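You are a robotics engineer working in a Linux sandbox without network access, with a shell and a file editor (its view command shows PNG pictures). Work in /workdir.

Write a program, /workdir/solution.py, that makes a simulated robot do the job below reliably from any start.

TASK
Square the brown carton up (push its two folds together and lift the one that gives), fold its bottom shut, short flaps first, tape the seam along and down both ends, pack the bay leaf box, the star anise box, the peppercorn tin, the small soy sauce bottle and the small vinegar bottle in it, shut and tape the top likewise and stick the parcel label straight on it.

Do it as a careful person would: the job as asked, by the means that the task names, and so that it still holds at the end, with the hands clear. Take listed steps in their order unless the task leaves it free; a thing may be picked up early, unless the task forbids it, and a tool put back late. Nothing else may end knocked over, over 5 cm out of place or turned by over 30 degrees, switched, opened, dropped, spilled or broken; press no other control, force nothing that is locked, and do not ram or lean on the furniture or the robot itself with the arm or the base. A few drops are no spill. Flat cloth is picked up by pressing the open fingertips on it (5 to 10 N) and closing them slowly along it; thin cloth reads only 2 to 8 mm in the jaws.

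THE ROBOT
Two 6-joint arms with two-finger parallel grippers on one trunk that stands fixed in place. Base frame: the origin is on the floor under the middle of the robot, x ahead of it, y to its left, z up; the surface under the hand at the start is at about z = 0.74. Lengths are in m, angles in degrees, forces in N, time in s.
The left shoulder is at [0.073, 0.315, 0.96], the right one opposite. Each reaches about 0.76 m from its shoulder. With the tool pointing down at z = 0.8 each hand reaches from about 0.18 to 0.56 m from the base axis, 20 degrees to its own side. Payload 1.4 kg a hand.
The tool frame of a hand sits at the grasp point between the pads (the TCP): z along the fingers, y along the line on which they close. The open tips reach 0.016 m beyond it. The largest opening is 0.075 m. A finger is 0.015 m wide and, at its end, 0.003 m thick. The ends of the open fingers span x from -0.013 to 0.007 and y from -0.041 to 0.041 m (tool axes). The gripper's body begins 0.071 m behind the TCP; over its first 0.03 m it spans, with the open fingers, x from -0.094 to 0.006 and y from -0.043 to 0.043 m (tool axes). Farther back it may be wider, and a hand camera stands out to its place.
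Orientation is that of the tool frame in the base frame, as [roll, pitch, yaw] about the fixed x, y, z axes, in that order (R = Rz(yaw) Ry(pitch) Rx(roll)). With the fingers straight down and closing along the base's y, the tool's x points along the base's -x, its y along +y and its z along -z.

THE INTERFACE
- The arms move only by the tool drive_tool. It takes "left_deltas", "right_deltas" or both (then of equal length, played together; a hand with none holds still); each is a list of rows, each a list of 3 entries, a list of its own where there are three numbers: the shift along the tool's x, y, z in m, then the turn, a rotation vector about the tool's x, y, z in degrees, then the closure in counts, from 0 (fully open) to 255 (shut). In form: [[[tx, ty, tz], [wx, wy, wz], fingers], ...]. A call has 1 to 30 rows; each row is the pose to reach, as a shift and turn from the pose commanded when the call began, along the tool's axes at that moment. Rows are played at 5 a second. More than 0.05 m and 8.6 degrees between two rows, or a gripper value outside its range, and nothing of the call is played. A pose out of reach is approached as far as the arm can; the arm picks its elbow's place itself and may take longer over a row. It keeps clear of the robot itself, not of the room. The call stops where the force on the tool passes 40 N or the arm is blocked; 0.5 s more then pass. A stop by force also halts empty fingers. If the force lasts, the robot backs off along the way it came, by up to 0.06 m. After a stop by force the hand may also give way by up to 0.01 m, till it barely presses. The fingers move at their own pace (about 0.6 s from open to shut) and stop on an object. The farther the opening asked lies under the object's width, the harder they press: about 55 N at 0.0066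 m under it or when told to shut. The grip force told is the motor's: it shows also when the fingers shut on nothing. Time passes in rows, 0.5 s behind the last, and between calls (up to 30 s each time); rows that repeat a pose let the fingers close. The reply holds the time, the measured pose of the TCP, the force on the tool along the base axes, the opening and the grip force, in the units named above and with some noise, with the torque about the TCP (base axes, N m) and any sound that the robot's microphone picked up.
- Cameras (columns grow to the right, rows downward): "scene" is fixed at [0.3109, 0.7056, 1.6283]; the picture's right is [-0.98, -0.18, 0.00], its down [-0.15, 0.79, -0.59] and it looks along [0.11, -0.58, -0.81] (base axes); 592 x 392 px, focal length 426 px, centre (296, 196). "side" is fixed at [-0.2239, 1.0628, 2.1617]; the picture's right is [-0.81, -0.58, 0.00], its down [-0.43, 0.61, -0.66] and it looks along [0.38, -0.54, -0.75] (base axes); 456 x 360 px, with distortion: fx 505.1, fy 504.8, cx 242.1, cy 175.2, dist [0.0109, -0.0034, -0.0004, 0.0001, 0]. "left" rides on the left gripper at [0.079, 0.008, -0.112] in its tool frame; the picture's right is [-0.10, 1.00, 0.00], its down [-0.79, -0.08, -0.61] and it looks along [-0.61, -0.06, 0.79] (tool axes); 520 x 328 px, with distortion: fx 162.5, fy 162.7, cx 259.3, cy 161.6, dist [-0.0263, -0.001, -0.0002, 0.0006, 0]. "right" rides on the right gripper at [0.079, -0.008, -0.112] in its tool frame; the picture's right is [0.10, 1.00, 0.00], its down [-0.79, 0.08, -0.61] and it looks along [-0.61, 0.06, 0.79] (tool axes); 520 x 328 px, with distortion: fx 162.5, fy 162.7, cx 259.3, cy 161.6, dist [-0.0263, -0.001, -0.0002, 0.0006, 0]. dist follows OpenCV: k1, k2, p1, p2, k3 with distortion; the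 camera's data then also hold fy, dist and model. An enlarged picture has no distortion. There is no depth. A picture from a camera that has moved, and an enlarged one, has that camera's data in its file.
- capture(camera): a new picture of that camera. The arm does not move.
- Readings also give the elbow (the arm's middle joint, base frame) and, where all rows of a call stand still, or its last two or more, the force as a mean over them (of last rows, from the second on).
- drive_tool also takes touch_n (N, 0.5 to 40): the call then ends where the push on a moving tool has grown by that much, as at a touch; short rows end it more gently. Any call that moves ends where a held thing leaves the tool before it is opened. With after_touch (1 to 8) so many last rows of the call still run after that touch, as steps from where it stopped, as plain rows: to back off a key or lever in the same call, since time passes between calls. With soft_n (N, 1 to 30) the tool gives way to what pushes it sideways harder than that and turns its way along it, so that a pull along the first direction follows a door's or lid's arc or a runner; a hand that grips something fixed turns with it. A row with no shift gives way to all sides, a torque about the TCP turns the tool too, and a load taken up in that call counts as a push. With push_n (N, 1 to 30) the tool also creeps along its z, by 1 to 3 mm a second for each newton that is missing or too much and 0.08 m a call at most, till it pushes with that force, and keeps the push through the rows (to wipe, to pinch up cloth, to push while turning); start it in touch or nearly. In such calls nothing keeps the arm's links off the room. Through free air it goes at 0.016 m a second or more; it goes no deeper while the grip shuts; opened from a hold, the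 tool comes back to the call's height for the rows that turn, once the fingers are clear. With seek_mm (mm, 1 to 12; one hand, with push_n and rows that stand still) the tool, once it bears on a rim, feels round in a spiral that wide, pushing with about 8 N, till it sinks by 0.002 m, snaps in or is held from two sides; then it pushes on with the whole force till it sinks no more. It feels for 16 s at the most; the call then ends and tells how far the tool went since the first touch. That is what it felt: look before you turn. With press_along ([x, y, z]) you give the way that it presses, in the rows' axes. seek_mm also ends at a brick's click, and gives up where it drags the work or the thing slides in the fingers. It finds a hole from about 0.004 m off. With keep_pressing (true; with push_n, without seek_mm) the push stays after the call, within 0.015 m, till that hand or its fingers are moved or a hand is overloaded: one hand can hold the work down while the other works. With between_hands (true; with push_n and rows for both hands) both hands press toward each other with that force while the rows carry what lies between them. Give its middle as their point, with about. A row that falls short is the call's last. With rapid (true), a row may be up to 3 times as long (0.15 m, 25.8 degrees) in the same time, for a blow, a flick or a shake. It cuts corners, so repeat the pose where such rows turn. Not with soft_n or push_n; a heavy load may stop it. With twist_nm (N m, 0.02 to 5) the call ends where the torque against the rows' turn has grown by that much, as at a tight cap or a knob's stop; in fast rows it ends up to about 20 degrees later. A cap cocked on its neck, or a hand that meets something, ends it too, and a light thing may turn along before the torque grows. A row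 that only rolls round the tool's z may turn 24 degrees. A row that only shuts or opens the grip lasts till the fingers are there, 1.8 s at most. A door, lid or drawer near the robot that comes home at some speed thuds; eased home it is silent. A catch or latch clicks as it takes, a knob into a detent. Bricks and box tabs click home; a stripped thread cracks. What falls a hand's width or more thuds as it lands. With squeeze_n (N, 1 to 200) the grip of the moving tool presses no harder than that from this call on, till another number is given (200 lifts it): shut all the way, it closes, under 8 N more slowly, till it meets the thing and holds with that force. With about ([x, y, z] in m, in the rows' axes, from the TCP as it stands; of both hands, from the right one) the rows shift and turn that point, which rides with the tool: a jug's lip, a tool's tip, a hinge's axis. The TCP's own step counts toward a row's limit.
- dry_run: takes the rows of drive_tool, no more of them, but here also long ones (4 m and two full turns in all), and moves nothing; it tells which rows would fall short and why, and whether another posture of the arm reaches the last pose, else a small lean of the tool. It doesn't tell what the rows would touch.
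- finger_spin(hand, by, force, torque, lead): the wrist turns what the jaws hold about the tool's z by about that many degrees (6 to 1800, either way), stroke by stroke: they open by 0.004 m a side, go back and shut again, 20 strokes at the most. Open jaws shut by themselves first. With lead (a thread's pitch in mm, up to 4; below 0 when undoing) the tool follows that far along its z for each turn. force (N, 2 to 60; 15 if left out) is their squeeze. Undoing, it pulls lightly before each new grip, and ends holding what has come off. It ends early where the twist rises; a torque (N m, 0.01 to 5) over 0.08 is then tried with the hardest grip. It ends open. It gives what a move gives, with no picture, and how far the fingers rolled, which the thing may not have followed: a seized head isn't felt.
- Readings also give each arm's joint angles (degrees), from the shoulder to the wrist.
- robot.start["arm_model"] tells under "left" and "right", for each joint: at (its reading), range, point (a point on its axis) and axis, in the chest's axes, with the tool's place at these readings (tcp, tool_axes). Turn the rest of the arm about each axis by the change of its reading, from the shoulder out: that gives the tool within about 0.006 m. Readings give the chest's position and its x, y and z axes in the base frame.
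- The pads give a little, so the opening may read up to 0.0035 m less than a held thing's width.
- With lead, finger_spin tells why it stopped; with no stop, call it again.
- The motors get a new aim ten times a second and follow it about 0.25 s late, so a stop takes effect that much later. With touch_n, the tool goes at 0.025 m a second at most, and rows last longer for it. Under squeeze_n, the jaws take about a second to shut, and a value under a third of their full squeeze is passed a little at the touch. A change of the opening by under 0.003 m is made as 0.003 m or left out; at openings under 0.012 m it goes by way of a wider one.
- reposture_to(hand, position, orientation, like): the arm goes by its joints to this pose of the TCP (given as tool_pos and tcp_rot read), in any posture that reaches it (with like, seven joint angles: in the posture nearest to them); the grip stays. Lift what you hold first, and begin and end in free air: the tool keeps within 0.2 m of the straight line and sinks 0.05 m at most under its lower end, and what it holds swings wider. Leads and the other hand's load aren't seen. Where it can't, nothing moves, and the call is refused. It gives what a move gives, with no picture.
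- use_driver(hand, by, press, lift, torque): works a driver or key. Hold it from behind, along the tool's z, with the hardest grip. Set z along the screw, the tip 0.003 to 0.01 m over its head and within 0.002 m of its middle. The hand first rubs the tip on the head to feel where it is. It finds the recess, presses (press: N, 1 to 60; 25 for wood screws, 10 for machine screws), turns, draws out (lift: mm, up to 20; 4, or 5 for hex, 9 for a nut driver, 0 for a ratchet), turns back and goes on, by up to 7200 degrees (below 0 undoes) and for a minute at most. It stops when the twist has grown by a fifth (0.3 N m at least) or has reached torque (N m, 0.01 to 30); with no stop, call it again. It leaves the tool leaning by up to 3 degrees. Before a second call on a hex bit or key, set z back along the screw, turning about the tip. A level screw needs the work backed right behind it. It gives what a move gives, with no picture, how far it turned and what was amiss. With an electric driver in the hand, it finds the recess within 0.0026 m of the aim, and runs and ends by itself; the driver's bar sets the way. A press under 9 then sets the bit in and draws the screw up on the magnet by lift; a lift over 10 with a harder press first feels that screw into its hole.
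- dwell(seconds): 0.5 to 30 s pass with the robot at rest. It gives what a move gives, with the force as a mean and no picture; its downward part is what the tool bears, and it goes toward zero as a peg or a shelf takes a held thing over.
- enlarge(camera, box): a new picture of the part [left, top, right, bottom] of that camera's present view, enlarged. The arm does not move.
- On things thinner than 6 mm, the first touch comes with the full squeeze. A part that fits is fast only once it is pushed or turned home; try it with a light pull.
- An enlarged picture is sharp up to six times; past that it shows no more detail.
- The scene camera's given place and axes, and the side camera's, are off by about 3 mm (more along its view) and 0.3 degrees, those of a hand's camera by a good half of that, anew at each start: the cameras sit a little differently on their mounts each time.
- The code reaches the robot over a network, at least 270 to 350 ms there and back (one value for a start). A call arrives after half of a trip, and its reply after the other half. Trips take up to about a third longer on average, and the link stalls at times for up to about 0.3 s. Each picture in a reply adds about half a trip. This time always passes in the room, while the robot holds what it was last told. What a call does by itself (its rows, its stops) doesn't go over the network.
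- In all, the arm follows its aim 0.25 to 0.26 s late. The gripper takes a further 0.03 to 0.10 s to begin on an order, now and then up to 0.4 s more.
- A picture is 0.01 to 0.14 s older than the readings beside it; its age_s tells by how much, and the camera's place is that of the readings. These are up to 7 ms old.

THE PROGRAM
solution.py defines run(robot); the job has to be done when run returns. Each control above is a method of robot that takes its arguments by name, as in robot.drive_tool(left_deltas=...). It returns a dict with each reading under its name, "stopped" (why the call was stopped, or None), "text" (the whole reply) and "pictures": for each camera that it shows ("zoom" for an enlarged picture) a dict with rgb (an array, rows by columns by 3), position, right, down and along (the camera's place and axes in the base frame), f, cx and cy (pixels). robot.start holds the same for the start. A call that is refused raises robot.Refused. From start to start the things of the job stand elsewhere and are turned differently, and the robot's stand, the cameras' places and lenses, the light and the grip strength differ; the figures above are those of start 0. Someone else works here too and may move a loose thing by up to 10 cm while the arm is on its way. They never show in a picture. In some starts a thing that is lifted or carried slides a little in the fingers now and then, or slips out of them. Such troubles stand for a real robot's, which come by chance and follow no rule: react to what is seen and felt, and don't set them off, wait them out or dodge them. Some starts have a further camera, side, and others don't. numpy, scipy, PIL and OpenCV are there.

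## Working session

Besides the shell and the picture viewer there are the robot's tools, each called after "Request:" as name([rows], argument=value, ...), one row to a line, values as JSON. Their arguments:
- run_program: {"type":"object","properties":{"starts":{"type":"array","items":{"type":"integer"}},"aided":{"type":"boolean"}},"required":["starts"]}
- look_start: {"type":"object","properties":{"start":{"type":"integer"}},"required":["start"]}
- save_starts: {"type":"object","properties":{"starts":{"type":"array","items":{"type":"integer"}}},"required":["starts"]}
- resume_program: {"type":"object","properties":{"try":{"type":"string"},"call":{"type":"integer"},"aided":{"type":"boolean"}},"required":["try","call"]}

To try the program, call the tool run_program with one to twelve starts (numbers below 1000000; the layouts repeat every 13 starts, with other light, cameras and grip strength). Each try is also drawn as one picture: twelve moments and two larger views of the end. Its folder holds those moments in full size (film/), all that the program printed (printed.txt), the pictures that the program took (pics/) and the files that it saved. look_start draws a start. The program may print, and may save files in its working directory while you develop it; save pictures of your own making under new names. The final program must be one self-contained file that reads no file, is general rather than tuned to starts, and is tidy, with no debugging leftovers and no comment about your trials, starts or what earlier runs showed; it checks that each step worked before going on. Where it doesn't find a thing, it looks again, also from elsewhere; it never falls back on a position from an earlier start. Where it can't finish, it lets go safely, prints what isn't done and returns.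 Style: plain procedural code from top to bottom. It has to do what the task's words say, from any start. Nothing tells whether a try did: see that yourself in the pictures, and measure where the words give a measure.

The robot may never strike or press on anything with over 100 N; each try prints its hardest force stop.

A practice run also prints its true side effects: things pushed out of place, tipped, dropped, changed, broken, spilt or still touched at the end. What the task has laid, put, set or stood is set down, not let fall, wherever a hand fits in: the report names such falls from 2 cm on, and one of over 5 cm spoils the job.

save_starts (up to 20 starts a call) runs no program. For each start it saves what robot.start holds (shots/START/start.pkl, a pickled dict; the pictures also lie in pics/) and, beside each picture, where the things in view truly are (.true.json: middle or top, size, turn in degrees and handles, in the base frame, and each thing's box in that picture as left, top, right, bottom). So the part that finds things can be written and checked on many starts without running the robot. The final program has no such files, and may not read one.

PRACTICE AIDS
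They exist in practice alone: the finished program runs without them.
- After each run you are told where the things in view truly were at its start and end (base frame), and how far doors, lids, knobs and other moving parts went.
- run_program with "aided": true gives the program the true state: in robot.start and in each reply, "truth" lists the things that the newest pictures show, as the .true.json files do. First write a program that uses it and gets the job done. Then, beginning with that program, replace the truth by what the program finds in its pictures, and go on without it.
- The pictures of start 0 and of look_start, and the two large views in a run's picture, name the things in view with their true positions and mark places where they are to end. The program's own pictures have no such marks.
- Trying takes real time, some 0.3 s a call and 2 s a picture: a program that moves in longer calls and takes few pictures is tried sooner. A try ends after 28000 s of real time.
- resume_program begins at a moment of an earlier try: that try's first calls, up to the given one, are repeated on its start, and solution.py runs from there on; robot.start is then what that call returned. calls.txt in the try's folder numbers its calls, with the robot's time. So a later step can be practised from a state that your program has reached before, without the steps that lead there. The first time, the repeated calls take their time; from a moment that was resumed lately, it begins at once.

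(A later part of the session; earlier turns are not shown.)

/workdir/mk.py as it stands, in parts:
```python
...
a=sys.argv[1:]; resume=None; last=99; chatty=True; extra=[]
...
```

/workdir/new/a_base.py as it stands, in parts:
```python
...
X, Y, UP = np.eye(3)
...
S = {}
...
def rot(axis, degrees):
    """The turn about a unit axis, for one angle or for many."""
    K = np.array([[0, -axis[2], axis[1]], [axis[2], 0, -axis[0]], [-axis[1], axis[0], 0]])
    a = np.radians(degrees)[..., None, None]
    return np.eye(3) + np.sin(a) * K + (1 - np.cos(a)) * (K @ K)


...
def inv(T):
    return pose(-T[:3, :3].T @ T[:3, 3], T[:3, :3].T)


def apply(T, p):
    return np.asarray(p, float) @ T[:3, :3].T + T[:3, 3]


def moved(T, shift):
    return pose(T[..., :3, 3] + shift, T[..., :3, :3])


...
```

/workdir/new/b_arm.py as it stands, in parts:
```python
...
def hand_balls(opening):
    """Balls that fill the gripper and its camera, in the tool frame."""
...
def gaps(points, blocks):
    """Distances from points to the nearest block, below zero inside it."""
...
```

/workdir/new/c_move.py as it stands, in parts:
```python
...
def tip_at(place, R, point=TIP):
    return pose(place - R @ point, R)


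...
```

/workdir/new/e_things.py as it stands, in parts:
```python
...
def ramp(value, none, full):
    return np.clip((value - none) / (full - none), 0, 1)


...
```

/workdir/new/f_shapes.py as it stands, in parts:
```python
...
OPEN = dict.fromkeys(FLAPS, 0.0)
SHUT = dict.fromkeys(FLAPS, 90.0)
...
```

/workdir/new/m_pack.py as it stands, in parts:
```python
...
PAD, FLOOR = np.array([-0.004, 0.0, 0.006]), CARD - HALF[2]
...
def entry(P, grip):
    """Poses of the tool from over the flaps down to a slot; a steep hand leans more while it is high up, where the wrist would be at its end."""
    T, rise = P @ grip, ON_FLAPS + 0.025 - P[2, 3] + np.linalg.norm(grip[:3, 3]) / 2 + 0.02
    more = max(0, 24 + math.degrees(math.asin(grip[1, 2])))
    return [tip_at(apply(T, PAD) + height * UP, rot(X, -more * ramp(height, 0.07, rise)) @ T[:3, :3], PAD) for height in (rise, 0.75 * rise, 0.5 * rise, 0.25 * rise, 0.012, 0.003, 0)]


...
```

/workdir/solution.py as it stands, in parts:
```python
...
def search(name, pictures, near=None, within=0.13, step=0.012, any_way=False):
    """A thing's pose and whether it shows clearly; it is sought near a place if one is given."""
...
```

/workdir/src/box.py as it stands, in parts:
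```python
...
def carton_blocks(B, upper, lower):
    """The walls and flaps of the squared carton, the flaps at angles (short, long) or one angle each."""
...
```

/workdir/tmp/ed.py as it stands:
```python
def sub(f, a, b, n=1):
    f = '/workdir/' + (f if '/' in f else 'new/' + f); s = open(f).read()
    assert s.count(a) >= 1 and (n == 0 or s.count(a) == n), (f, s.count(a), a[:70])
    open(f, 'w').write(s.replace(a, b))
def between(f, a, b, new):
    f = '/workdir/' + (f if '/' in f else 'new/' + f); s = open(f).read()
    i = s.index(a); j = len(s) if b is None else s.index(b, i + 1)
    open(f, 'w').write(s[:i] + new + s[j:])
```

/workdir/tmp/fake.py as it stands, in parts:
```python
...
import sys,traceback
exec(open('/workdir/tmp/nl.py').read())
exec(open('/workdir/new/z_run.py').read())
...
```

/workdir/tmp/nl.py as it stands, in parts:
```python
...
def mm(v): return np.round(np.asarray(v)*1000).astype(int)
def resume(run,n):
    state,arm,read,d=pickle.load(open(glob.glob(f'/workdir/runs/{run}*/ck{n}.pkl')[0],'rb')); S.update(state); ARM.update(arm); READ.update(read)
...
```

```bash
cd /workdir && cat new/m_pack.py; sed -n '/CHECK 6/,/CHECK 7/p' runs/109_start134/log.txt | cut -c1-170 | grep -v "^seen\|^carton" | tail -24
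```

```text
# ---------------------------------------------------------------- packing

PAD, FLOOR = np.array([-0.004, 0.0, 0.006]), CARD - HALF[2]
HOLDS = {"bay leaf box": (0.022, 14), "star anise box": (0.029, 14), "peppercorn tin": (0.044, 20), "small soy sauce bottle": (0.078, 25), "small vinegar bottle": (0.078, 25)}


def good_grip(name, lean, along=0.0, tilt=0.0, lower=0.0):
    """The tool's pose in the frame of one of the goods, closing across it and leaning toward its -y."""
    return tip_at([0, along, HOLDS[name][0] - lower - GOODS[name]["size"][2] / 2], rot(Y, tilt) @ leaning(-90, lean), PAD)


def girth(name, grip):
    """How wide one of the goods is where a grip takes it; a bottle's cap is narrower than its body."""
    return 0.025 if apply(grip, PAD)[2] > 0.025 else GOODS[name]["size"][0]


def slots():
    """For each of the goods its pose in the carton as it is let go, and the grip that gets it there.

    All keep out of the left end, which the short flap there swings through."""
    def by_reach(*names):
        return sorted(names, key=lambda name: np.linalg.norm((S["things"][name][:3, 3] - ARM["left"]["point"][0])[:2]) if name in S["things"] else 0)

    (lower, upper), (near, far), places = by_reach(*list(GOODS)[:2]), by_reach(*list(GOODS)[3:]), {}
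    for name, x, y, z, tilt, lean in (("peppercorn tin", -0.04, -0.072, 0, 17, 43), (near, 0.025, 0.016, -CARD, -4, -7), (lower, 0.031, None, 0, -14, 40),
                                      (far, -0.03, 0.008, -CARD, 6, -4), (upper, 0.029, None, GOODS[lower]["size"][2], -12, 40)):
        size = GOODS[name]["size"]
        middle = y or max(-0.067, size[1] / 2 + 0.009 - HALF[1])
        P = pose([x, middle, FLOOR + z + size[0] / 2 * sin(abs(tilt))], rot(Y, tilt)) @ pose(size[2] / 2 * UP)
        places[name] = P, good_grip(name, lean, 0 if y else -0.067 - middle)
    return places


def entry(P, grip):
    """Poses of the tool from over the flaps down to a slot; a steep hand leans more while it is high up, where the wrist would be at its end."""
    T, rise = P @ grip, ON_FLAPS + 0.025 - P[2, 3] + np.linalg.norm(grip[:3, 3]) / 2 + 0.02
    more = max(0, 24 + math.degrees(math.asin(grip[1, 2])))
    return [tip_at(apply(T, PAD) + height * UP, rot(X, -more * ramp(height, 0.07, rise)) @ T[:3, :3], PAD) for height in (rise, 0.75 * rise, 0.5 * rise, 0.25 * rise, 0.012, 0.003, 0)]


def good_balls(name):
    x, y, z = GOODS[name]["size"] / 2
    return np.array([[0, b * (y - x), c * max(z - x, 0), 1.15 * x] for b in (-1, 1) for c in (-1, 1)])


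def ways_to_take(name, grips):
    """The frames that one of the goods can be given where it stands, each with each of the grips, and the room that the hand has for them."""
    T = S["things"][name]
    frames = np.repeat(T @ pose(NONE, rot(UP, np.arange(0.0, 360, 10 if GOODS[name]["round"] else 180))), len(grips), 0)
    grips = np.tile(grips, (len(frames) // len(grips), 1, 1))
    blocks = room(name, "tray")
    score = np.min([ease("left", moved(frames @ grips, above * UP), blocks, (), girth(name, grips[0]) + 0.02) for above in (0, 0.04, 0.09)], 0)
    return frames, grips, np.minimum(score, 20 * (0.38 - np.abs((frames @ grips)[:, 2, 1])))


def any_grips(name):
    """Grips for moving one of the goods, and their flaws.

    A bottle is taken by its body where there is room; what has toppled is taken at a slant, or else from above."""
    shifts = [0] if GOODS[name]["round"] else (-0.012, 0, 0.012)
    standing = [(range(-10, 56, 5), lower) for lower in (0.04 * ("bottle" in name), 0)]
    toppled = [(leans, HOLDS[name][0] - 0.031) for leans in ((-45, -40, 40, 45, 50), (-105, -90, -75, 75, 90, 105))]
    for leans, lower in standing if S["things"][name][2, 2] > 0.9 else toppled:
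        grips = np.array([good_grip(name, lean, along, tilt, lower) for lean in leans for along in shifts for tilt in (0, -14, 14)])
        if ways_to_take(name, grips)[2].max() > 0.4:
            break
    return grips, 1.2 * np.abs(grips[:, 2, 1])


def take_good(name, grips, flaws):
    """Grips one of the goods with the best of some grips and lifts it; tells whether it was still in its place for that."""
    frames, grips, score = ways_to_take(name, grips)
    k = (np.minimum(score, 0.75) + 0.1 * score - np.resize(flaws, len(score))).argmax()
    log("  take", name, "score", score[k].round(2), "tool", (frames[k] @ grips[k])[:3, 2])  #dbg
    if score[k] < -0.3:
        raise Trouble(f"the {name} is out of reach")
    grip, spin, wide, higher = grips[k], inv(S["things"][name]) @ frames[k], girth(name, grips[k]), 0.0
    travel("left", moved(frames[k] @ grip, 0.085 * UP), room(), WIDE)
    for _ in range(4):
        if not look_again(name, ["left"]):
            return False
        T = S["things"][name] @ spin @ pose(higher * UP) @ grip
        S["opening"]["left"] = min(wide + 0.024, WIDE)
        go("left", moved(T, 0.035 * UP), step=0.015)
        settle("left", moved(T, 0.035 * UP))
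        go("left", moved(told("left"), -0.035 * UP), step=0.01)
        settle("left", T, 3)
        jaws("left", 0.0, squeeze_n=HOLDS[name][1])
        log("  took", width("left"), mm(tip_of("left") - apply(T, TIP)))  #dbg
        if -0.008 < width("left") - wide < (0.0035 if wide < 0.03 else 0.008):
            S["things"][name] = S["things"][name] @ spin
            hold("left", name, grip, good_balls(name))
            go("left", moved(T, 0.01 * UP), moved(T, 0.1 * UP), step=0.02)
            return True
        higher += 0.004 * np.sign(width("left") - wide)
        jaws("left", min(wide + 0.024, WIDE))
        go("left", moved(T, 0.085 * UP), step=0.02)
    raise Trouble(f"the {name} could not be gripped")


def put_good(way):
    """Takes what the left hand holds down a way of tool poses, lets it go and comes back."""
    name = S["held"]["left"]["name"]
    for T in way[:1] + way[:-1]:
        miss = servo({"left": effort(T)}, 0.015)["left"]
        if np.abs(miss).max() > 0.005: log("  down", mm(T[2, 3] - way[-1][2, 3]), mm(miss), width("left"))  #dbg
    miss = servo({"left": effort(way[-1], -1.5 * UP, free=UP)})["left"]
    log("  put", mm(miss), width("left"))  #dbg
    if miss[2] > 0.016:
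        raise Trouble(f"the {name} does not go down to its place")
    jaws("left", width("left") + 0.01)
    empty("left")
    for T in way[-3::-1]:
        servo({"left": effort(T)}, 0.02)


def stand_good(P):
    """Stands what the left hand holds at P, on the table or the tray."""
    name, grip = S["held"]["left"]["name"], S["held"]["left"]["grip"]
    way = [moved(P @ grip, height * UP) for height in (0.09, 0.04, 0.012, 0.003, 0)]
    travel("left", way[0], room())
    put_good(way)
    S["things"][name] = pose(P[:3, 3]) if GOODS[name]["round"] and P[2, 2] > 0.9 else P


def staging_place(name, next_grip):
    """A free place on the table, if possible well off its edge, where the left hand can put down what it holds and take it with the next grip.

    What has toppled and is held from above stays lying, turned so that it can be taken at a slant."""
    size, held, blocks = GOODS[name]["size"], S["held"]["left"], room()
    lying = abs(held["grip"][2, 2]) < 0.4
    P = flat_poses(lattice((S["edges"][0] + 0.06, -0.1), (0.58, S["edges"][1] + TABLE_LENGTH - 0.07), 0.025, np.arange(0, 360, 15)), TABLE + size[0 if lying else 2] / 2).reshape(-1, 24, 4, 4)
    clear = (gaps(P[:, 0, :3, 3], blocks[1:]) - size.max() / 2) / 0.03
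    P, clear = P[clear > 0.3] @ pose(NONE, held["place"][:3, :3] if lying else np.eye(3)), clear[clear > 0.3, None]

    def room_with(grip):
        return np.min([ease("left", moved(P @ grip, above * UP).reshape(-1, 4, 4), blocks, (), WIDE) for above in (0, 0.1)], 0).reshape(-1, 24)

    if lying:
        then = np.max([room_with(placed(0, 0, 0, spin) @ good_grip(name, lean)) for spin in (0, 180) for lean in (-45, 45)], 0)
    else:
        then = room_with(next_grip).max(1, keepdims=True) if GOODS[name]["round"] else room_with(next_grip)
    score = np.minimum(np.minimum(room_with(held["grip"]), clear), np.maximum(then, 0.15))
    log("  staging room", score.max().round(2))  #dbg
    return P.reshape(-1, 4, 4)[(score + np.minimum(P[..., 0, 3] - S["edges"][0], 0.2)).argmax()]


def pack_good(name, P, grip):
    """Takes one of the goods to its slot, at need by way of a free place; leaves it if it is not where it was last seen."""
    if ways_to_take(name, grip[None])[2].max() < 0.45:
        if not take_good(name, *any_grips(name)):
            return
        stand_good(staging_place(name, grip))
        log("  staging", mm(S["things"][name][:2, 3]))  #dbg
    if ways_to_take(name, grip[None])[2].max() < 0.1 or not take_good(name, grip[None], [0]):
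        return
    for _ in range(4):
        travel("left", S["things"]["carton"] @ entry(P, grip)[0], room())
        if find_carton(["left"]):
            break
    put_good([S["things"]["carton"] @ T for T in entry(P, grip)])
    shot(name, "left"); log("  in", name, mm(apply(inv(true_carton()), D["recent"][name]["centre"] + D["shift"]) - P[:3, 3]) if name in D["recent"] else "", truth_line())  #dbg


def next_good(places):
    """Of the goods still to be packed, the one that is freest to take; the upper box waits for the lower."""
    lowest_box = min(GOODS, key=lambda name: places[name][0][2, 3] if name in places and not GOODS[name]["round"] else 9)
    ready = [name for name in places if GOODS[name]["round"] or name == lowest_box]
    scores = [max(min(ways_to_take(name, places[name][1][None])[2].max(), 0.7), min(ways_to_take(name, any_grips(name)[0])[2].max(), 0.7) - 0.25) for name in ready]
    return ready[np.argmax(scores)]


def find_lost(name):
    """Looks from two sides for one of the goods that may have fallen over."""
    place = S["things"][name][:3, 3]
    pictures = glance(place, 0.3, ["left"])
    look_out(["left"], place)
    T, clear = search(name, pictures + [look("left")], place, 0.2, 0.012, any_way=True)
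    if not clear:
        raise Trouble(f"the {name} is not to be seen")
    S["things"][name] = T


def pack():
    rest("right")
    if S.get("last good") in S["things"]:
        find_lost(S["last good"])
    for _ in range(16):
        places = {name: place for name, place in S["slots"].items() if name in S["things"]}
        if not places:
            return rest("left")
        name = S["last good"] = next_good(places)
        pack_good(name, *places[name])
    raise Trouble("the goods are not where they seem to be")


def packing_place():
    """Where the open carton can be packed without being in the way of the goods, and both its short flaps can be gripped."""
    places, blocks = S.setdefault("slots", slots()), room("carton", *GOODS)
    takes = [frames @ grips for name in places if name in S["things"] for frames, grips, _ in [ways_to_take(name, np.array([good_grip(name, lean) for lean in (10, 25, 40)]))]]

    def further(B):
        return min([ease("left", T, blocks + [block(B, [-ON_SIDE, -END, -0.1], [ON_SIDE, END, ON_FLAPS])], (), WIDE, spare=0.03).max() for T in takes] + [between_arms(B)])

    needs = [("left", entry(P, grip)[k], girth(name, grip) + 0.01, None) for name, (P, grip) in places.items() for k in (-1, 2, 0)]
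    return best_place(needs + SLIDING_NEEDS, ON_BOTTOM, np.arange(10, 81, 10), further)[0]
take small vinegar bottle score 1.0 tool [0.542 -0.454 -0.707]
took 0.042 [0 0 -1]
staging room 0.86
down 90 [-3 0 -6] 0.042
down 40 [4 5 8] 0.042
put [-2 -2 -1] 0.042
staging [376 425]
take small vinegar bottle score 0.85 tool [0.061 -0.106 -0.993]
took 0.0253 [1 0 0]
put [2 -1 3] 0.0253
in small vinegar bottle [7 5 1]
take small soy sauce bottle score 0.99 tool [0.766 0. -0.643]
took 0.0418 [1 0 -2]
staging room 0.85
down 90 [-3 1 -6] 0.0418
down 90 [-4 -1 -5] 0.0418
down 40 [3 4 9] 0.0418
put [1 1 4] 0.0418
staging [376 425]
take small soy sauce bottle score 0.85 tool [0.035 -0.06 -0.998]
took 0.0253 [0 1 0]
put [0 -1 0] 0.0253
in small soy sauce bottle [-1 -1 -2]
CHECK 7 pack the goods t=1160.4 cpu=138 12:14 286MB
```

```bash
cd /workdir && grep -h "^in bay\|^in star" runs/10[89]_*/log.txt | sed 's/ c=.*//' | tr '\n' ';' ; echo; sed -n '/CHECK 6/,/CHECK 7/p' runs/109_start134/log.txt | cut -c1-120 | grep -v "^seen\|^carton" | head -16
```

```text
in star anise box [2 5 -5];in bay leaf box [1 8 -5];in star anise box [4 1 -5];in bay leaf box [1 6 -5];in bay leaf box [1 9 -5];in star anise box [1 7 -4];in star anise box [0 9 -5];in bay leaf box [-1 10 -5];in star anise box [3 1 -5];in bay leaf box [3 3 -5];in star anise box [4 11 -5];in bay leaf box [2 7 -5];in star anise box [0 12 -5];in bay leaf box [-2 10 -5];in star anise box [1 -2 -5];in bay leaf box [2 2 -5];in star anise box [5 4 -5];in bay leaf box [2 3 -5];in bay leaf box [2 6 -5];in star anise box [0 7 -4];in star anise box [-1 7 -5];in bay leaf box [-2 8 -5];in star anise box [0 0 -5];in bay leaf box [-2 3 -5];in star anise box [-3 11 -5];in bay leaf box [-4 11 -5];in star anise box [0 4 -5];in bay leaf box [-1 5 -5];in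 star anise box [2 3 -5];in bay leaf box [0 7 -5];in bay leaf box [3 9 -5];in star anise box [-1 5 -4];in bay leaf box [0 6 -5];in star anise box [-2 10 -4];in star anise box [-1 2 -5];in bay leaf box [-4 3 -5];in bay leaf box [1 9 -5];in star anise box [0 7 -4];in star anise box [2 5 -5];in bay leaf box [0 6 -5];
CHECK 6 turn it over t=864.5 cpu=124 12:09 286MB
take peppercorn tin score 1.0 tool [0.439 -0.522 -0.731]
took 0.0488 [0 -1 0]
put [-1 1 0] 0.0485
in peppercorn tin [-4 3 -6]
take star anise box score 1.0 tool [0.574 -0.289 -0.766]
took 0.044 [-2 -2 -3]
down 149 [-3 2 6] 0.044
put [-1 2 -2] 0.044
in star anise box [0 4 -5]
take bay leaf box score 0.51 tool [0.571 -0.295 -0.766]
took 0.047 [1 1 0]
put [0 0 0] 0.047
in bay leaf box [-1 5 -5]
take small vinegar bottle score 1.0 tool [0.542 -0.454 -0.707]
took 0.042 [0 0 -1]
```

View /workdir/runs/109_start134/m2.jpg

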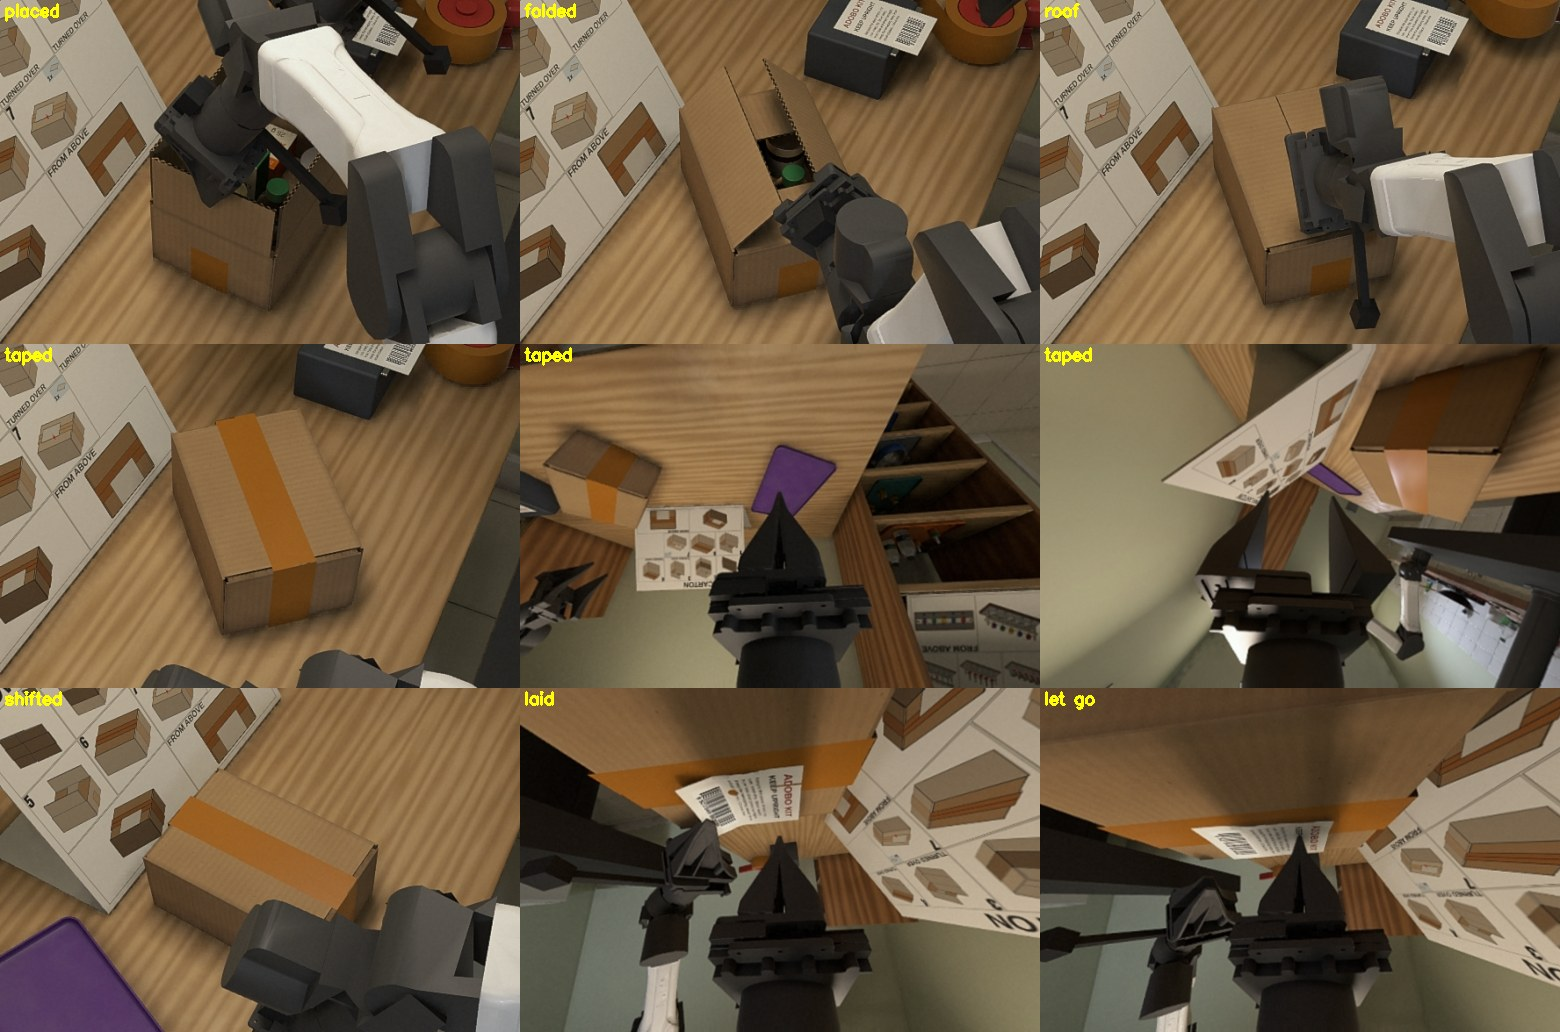

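View /workdir/runs/109_start134/m1.jpg

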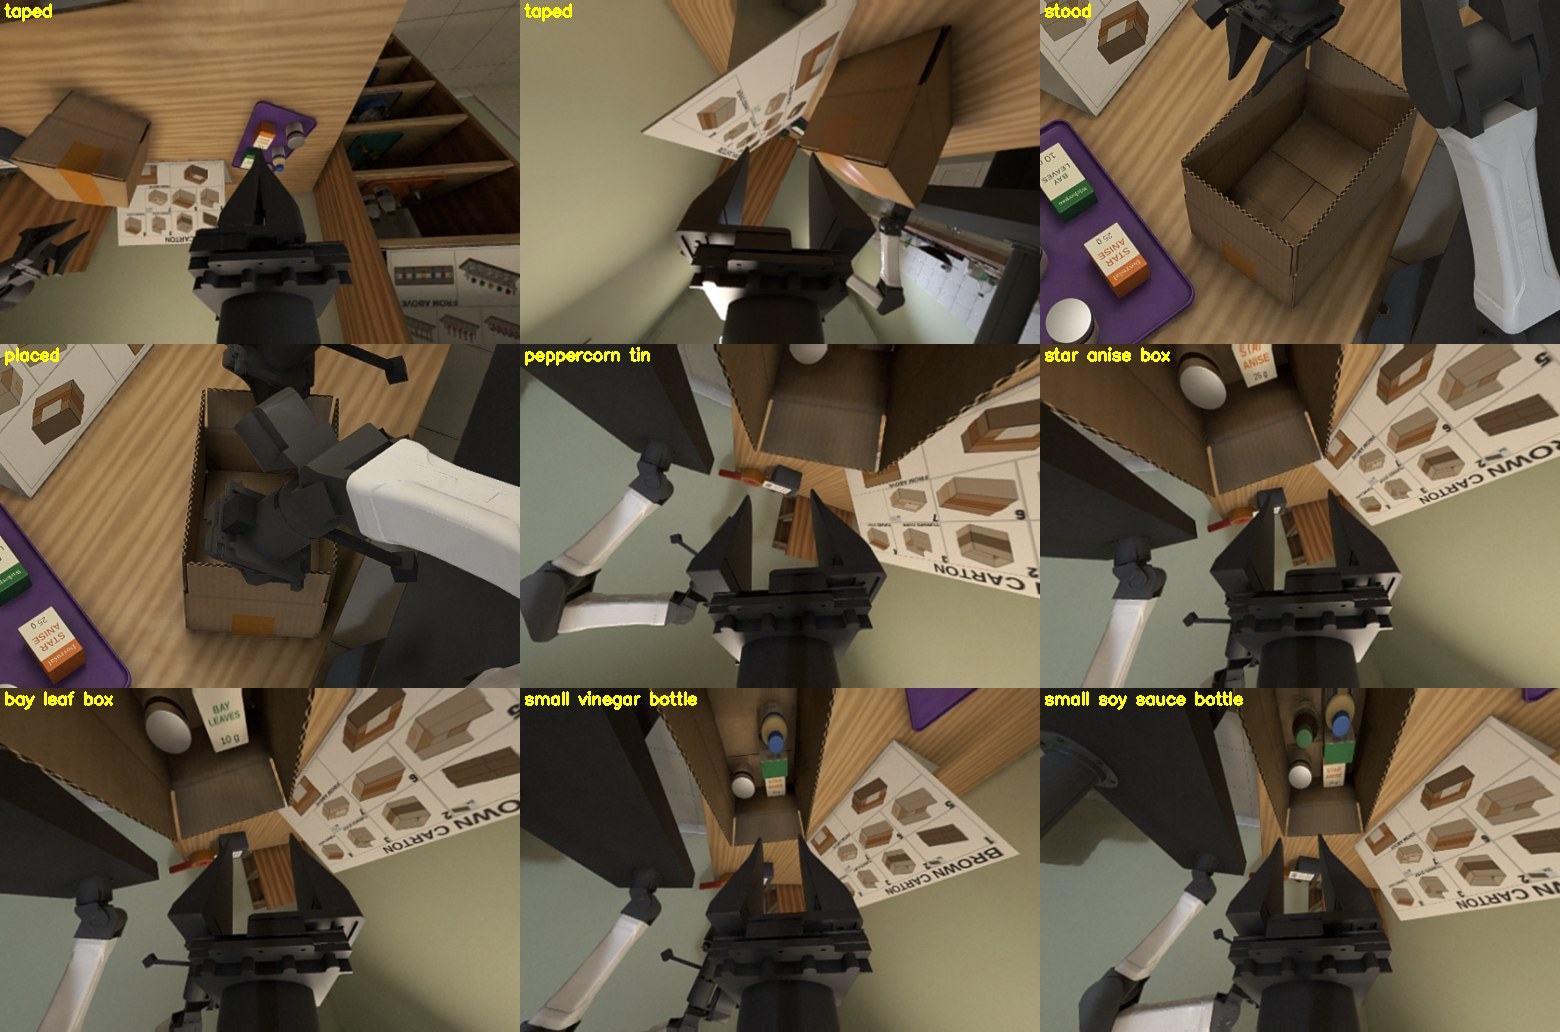

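```bash
cd /workdir && cat > tmp/t20.py <<'E'
exec(open('/workdir/tmp/nl.py').read())
resume('109_start134',6)
sl=S['slots']; B=np.eye(4)
bl=carton_blocks(B,OPEN,SHUT)
for name in ('small vinegar bottle','small soy sauce bottle'):
    P,grip=sl[name]; print(name,mm(P[:3,3]))
    for sh in (0,0.01):
        way=entry(P,grip); z0=way[-1][2,3]
        way=[moved(T,sh*ramp(apply(T,PAD)[2]-apply(way[-1],PAD)[2],0.012,0.04)*Y) for T in way]
        own=hand_balls(0.035)
        print(' sh',sh,'hand gap',[mm((gaps(apply(T,own[:,:3]),bl)-own[:,3]).min()) for T in way],'bottom y,z',[tuple(mm(apply(T@inv(grip),[0,-0.022,-0.0405])[1:]-[0,FLOOR])) for T in way[:5]].__repr__().replace('np.int64',''))
for n,(P,g) in sl.items(): print(n,mm(P[:3,3]-FLOOR*UP))
E
python3 tmp/t20.py
```

```text
small vinegar bottle [22 16 -7]
 sh 0 hand gap [np.int64(100), np.int64(56), np.int64(32), np.int64(20), np.int64(14), np.int64(14), np.int64(14)] bottom y,z [((-43), (221)), ((-30), (160)), ((-16), (102)), ((-6), (48)), ((-6), (10))]
 sh 0.01 hand gap [np.int64(100), np.int64(56), np.int64(32), np.int64(20), np.int64(14), np.int64(14), np.int64(14)] bottom y,z [((-33), (221)), ((-20), (160)), ((-6), (102)), ((4), (48)), ((-6), (10))]
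small soy sauce bottle [-26   8  -6]
 sh 0 hand gap [np.int64(99), np.int64(55), np.int64(30), np.int64(21), np.int64(16), np.int64(15), np.int64(15)] bottom y,z [((-48), (218)), ((-36), (159)), ((-23), (102)), ((-14), (49)), ((-14), (11))]
 sh 0.01 hand gap [np.int64(99), np.int64(55), np.int64(30), np.int64(21), np.int64(16), np.int64(15), np.int64(15)] bottom y,z [((-38), (218)), ((-26), (159)), ((-13), (102)), ((-4), (49)), ((-14), (11))]
peppercorn tin [-32 -72  34]
small vinegar bottle [22 16 38]
star anise box [ 26 -67  25]
small soy sauce bottle [-26   8  39]
bay leaf box [ 26 -58  61]
```

```bash
cd /workdir && cat > tmp/e31.py <<'E'
from ed import *
sub('m_pack.py','''    """Poses of the tool from over the flaps down to a slot; a steep hand leans more while it is high up, where the wrist would be at its end."""''',
'''    """Poses of the tool from over the flaps down to a slot.

    A steep hand leans more while it is high up, where the wrist would be at its end, and keeps its bottle off the boxes till it is nearly down."""''')
sub('m_pack.py','''    return [tip_at(apply(T, PAD) + height * UP, rot(X, -more * ramp(height, 0.07, rise)) @ T[:3, :3], PAD) for height in (rise, 0.75 * rise, 0.5 * rise, 0.25 * rise, 0.012, 0.003, 0)]''',
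'''    return [tip_at(apply(T, PAD) + [0, 0.01 * (more > 0 and height > 0.02), height], rot(X, -more * ramp(height, 0.07, rise)) @ T[:3, :3], PAD)
            for height in (rise, 0.75 * rise, 0.5 * rise, 0.25 * rise, 0.012, 0.003, 0)]''')
E
cd tmp && python3 e31.py && cd .. && python3 - <<'E'
exec(open('/workdir/tmp/nl.py').read())
resume('109_start134',6)
for n,(P,g) in S['slots'].items(): print(n,[int(mm(apply(T,PAD)[1])) for T in entry(P,g)])
E
for s in 130 133 139; do echo == $s; sed -n '/CHECK 6/,/CHECK 7/p' runs/109_start$s/log.txt | grep -B4 -A7 "^said" | cut -c1-110 | grep -v "^last\|^FAILED"; done
```

```text
peppercorn tin [-72, -72, -72, -72, -72, -72, -72]
small vinegar bottle [26, 26, 26, 26, 16, 16, 16]
star anise box [-67, -67, -67, -67, -67, -67, -67]
small soy sauce bottle [18, 18, 18, 18, 8, 8, 8]
bay leaf box [-67, -67, -67, -67, -67, -67, -67]
== 130
CHECK 6 turn it over t=907.4 cpu=138 12:10 308MB
take peppercorn tin score 1.0 tool [0.438 -0.522 -0.731]
seen peppercorn tin [0.488 0.336 0.772] 0 0.99 miss [-9 6] -139 [0.67 0.67 0.66 0.65 0.65]
took 0.0486 [1 0 -2]
said 931.3 stopped in row 6 (left hand): the held thing left the tool; the commanded pose is now the measured 
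carton [375 150] moved [-3 -3] 0 0.26/1.00/367 miss [1 0] -0
seen peppercorn tin [0.482 0.344 0.772] 0 0.81 miss [-8 3] -135 [0.49 0.49 0.49 0.41]
take peppercorn tin score 1.0 tool [0.341 -0.591 -0.731]
seen peppercorn tin [0.481 0.344 0.772] 0 1.02 miss [-9 3] -135 [0.73 0.71 0.71 0.51 0.23]
took 0.0486 [1 -1 -2]
== 133
took 0.0421 [-4 -2 -8]
staging room 0.85
down 90 [-2 2 -6] 0.0418
down 90 [-4 0 -6] 0.0418
said 1177.6 stopped in row 4 (left hand): the held thing left the tool; the commanded pose is now the measured
carton [341 104] moved [2 1] 0 0.24/0.66/272 miss [3 -6] 0
seen small soy sauce bottle [0.432 0.283 0.78 ] 0 0.65 miss [1 5] -24 [0. 0. 0. 0.]
take small soy sauce bottle score 0.82 tool [-0. -0.07 -0.998]
seen small soy sauce bottle [0.433 0.283 0.78 ] 0 0.91 miss [2 5] -24 [0.46 0.45 0.45 0.45 0. ]
took 0.0252 [-1 0 -2]
== 139
take small soy sauce bottle score 1.0 tool [0.72 -0.262 -0.643]
seen small soy sauce bottle [0.678 0.268 0.784] 0 0.85 miss [-3 3] -65 [0.6 0.6 0.6 0.6 0.6]
took 0.0417 [0 -1 -1]
staging room 0.84
said 1140.1 stopped in row 9 (left hand): the held thing left the tool; the commanded pose is now the measured
carton [401 51] moved [0 1] 0 0.26/1.00/396 miss [1 -7] 0
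seen small soy sauce bottle [0.563 0.235 0.766] -42 0.66 miss [-4 4] 0 [0.52 0.52 0.41 0.06]
take small soy sauce bottle score 0.44 tool [0.241 0.705 -0.667]
seen small soy sauce bottle [0.564 0.233 0.766] -42 0.92 miss [-3 2] 0 [0.62 0.62 0.58 0.38 0.36]
took 0.0422 [0 -1 -2]
```

```bash
cd /workdir && cat mk.py && ./mk.py final && wc solution.py && python3 - <<'E'
import ast,re,collections
src=open('/workdir/solution.py').read(); t=ast.parse(src)
uses=collections.Counter(n.id for n in ast.walk(t) if isinstance(n,ast.Name) and isinstance(n.ctx,ast.Load))
top=[]
for n in t.body:
    if isinstance(n,(ast.FunctionDef,ast.ClassDef)): top.append(n.name)
    elif isinstance(n,ast.Assign): top+=[x.id for tt in n.targets for x in ast.walk(tt) if isinstance(x,ast.Name)]
    elif isinstance(n,(ast.Import,ast.ImportFrom)): top+=[a.asname or a.name for a in n.names]
print('unused top',[x for x in top if not uses[x]], 'dups',[k for k,v in collections.Counter(top).items() if v>1])
import builtins
allst={n.id for n in ast.walk(t) if isinstance(n,ast.Name) and not isinstance(n.ctx,ast.Load)}|{a.arg for n in ast.walk(t) if isinstance(n,ast.arguments) for a in n.args+n.kwonlyargs+[x for x in (n.vararg,n.kwarg) if x]}|{n.name for n in ast.walk(t) if isinstance(n,(ast.FunctionDef,ast.ExceptHandler))}|set(top)
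print('undefined',[x for x in uses if x not in allst and not hasattr(builtins,x)])
for f in t.body:
    if isinstance(f,ast.FunctionDef):
        st={n.id for n in ast.walk(f) if isinstance(n,ast.Name) and isinstance(n.ctx,ast.Store)}|{a.arg for a in f.args.args}
        ld={n.id for n in ast.walk(f) if isinstance(n,ast.Name) and isinstance(n.ctx,ast.Load)}
        if st-ld-{'_'}: print(f.name,'unused',st-ld-{'_'})
        gl={x for x in ld-st if x not in top and not hasattr(builtins,x)}-{a.arg for n in ast.walk(f) if isinstance(n,ast.arguments) for a in n.args+[x for x in (n.vararg,n.kwarg) if x]}-{n.name for n in ast.walk(f) if isinstance(n,(ast.FunctionDef,ast.ExceptHandler))}
        if gl: print(f.name,'UNDEF',gl)
keys=collections.Counter(re.findall(r'S(?:\.get|\.setdefault|\.pop)?[\[(]"([^"]+)"',src)); print({k:v for k,v in keys.items() if v<2})
print('long lines',sum(len(l)>180 for l in src.split('\n')), max(len(l) for l in src.split('\n')))
print([l for l in src.split('\n') if re.search(r'dbg|truth|log\(|D\[|verbose|open\(',l)][:20])
E
```

```text
#!/usr/bin/env python3
"""mk.py [-r try ckpt] [-l last] [-q] [extra files]  |  mk.py final"""
import sys,glob,re,py_compile
a=sys.argv[1:]; resume=None; last=99; chatty=True; extra=[]
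final=a==['final']
while a and not final:
    x=a.pop(0)
    if x=='-r': resume=(glob.glob('/workdir/runs/'+a.pop(0)+'*')[0].split('/')[-1],int(a.pop(0)))
    elif x=='-l': last=int(a.pop(0))
    elif x=='-q': chatty=False
    else: extra.append(x)
src=''.join(open(f).read() for f in sorted(glob.glob('/workdir/new/[a-y]_*.py'))); run=open('/workdir/new/z_run.py').read()
if final: out=''.join(l for l in (src+run).splitlines(True) if '#dbg' not in l)
else: out=src+f'RESUME={resume!r}; LAST={last}; CHATTY={chatty}\n'+open('/workdir/dev/dev.py').read()+run+''.join(open(f).read() for f in extra)
open('/workdir/solution.py','w').write(out); py_compile.compile('/workdir/solution.py',doraise=True)
if resume:
    t=re.search(rf'CHECK {resume[1]} .* t=([\d.]+)',open(f'/workdir/runs/{resume[0]}/log.txt').read()).group(1)
    print(resume[0],[l.strip() for l in open(f'/workdir/runs/{resume[0]}/calls.txt') if abs(float(l.split()[1])-float(t))<0.11])
  2599  17400 130484 solution.py
unused top ['run'] dups ['HALF_LABEL_PROBES']
undefined []
ease unused {'q'}
go UNDEF {'step', 'turn'}
draw_aside unused {'miss'}
lean_over unused {'miss'}
stand_up unused {'score'}
push_short_flap unused {'misses'}
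carry unused {'misses'}
stand_from_end unused {'score'}
{'wood': 1, 'middle': 1, 'survey': 1, 'shear': 1, 'left': 1}
long lines 3 191
['        READ[hand] = dict(', '        ARM[hand] = dict(READ[hand], mount=pose())', '    return forward(ARM[hand], inverse(READ[hand], T))[0]', '    arm, held = READ[hand], S["held"][hand]', '            rows[hand + "_deltas"] = [[D[:3, 3].tolist(), rotvec(D[:3, :3]).tolist(), closure] for D in deltas]', '        ARM[hand].update(off=np.degrees(own[0]), seat=about(READ[hand]["point"][0], own[1]), mount=about(LENS, own[2]))', '        logs = np.log(cv2.GaussianBlur(picture["rgb"].astype(np.float32), (0, 0), 0.7) + 8)', '    light = seen * np.log(sample(picture["rgb"][..., 0].astype(np.float32), uv) + 8)', '        logs = np.log(cv2.GaussianBlur(picture["rgb"].astype(np.float32), (0, 0), 0.9) + 10)', '        logs = np.log(cv2.GaussianBlur(picture["rgb"].astype(np.float32), (0, 0), 1.2) + 5)']
```

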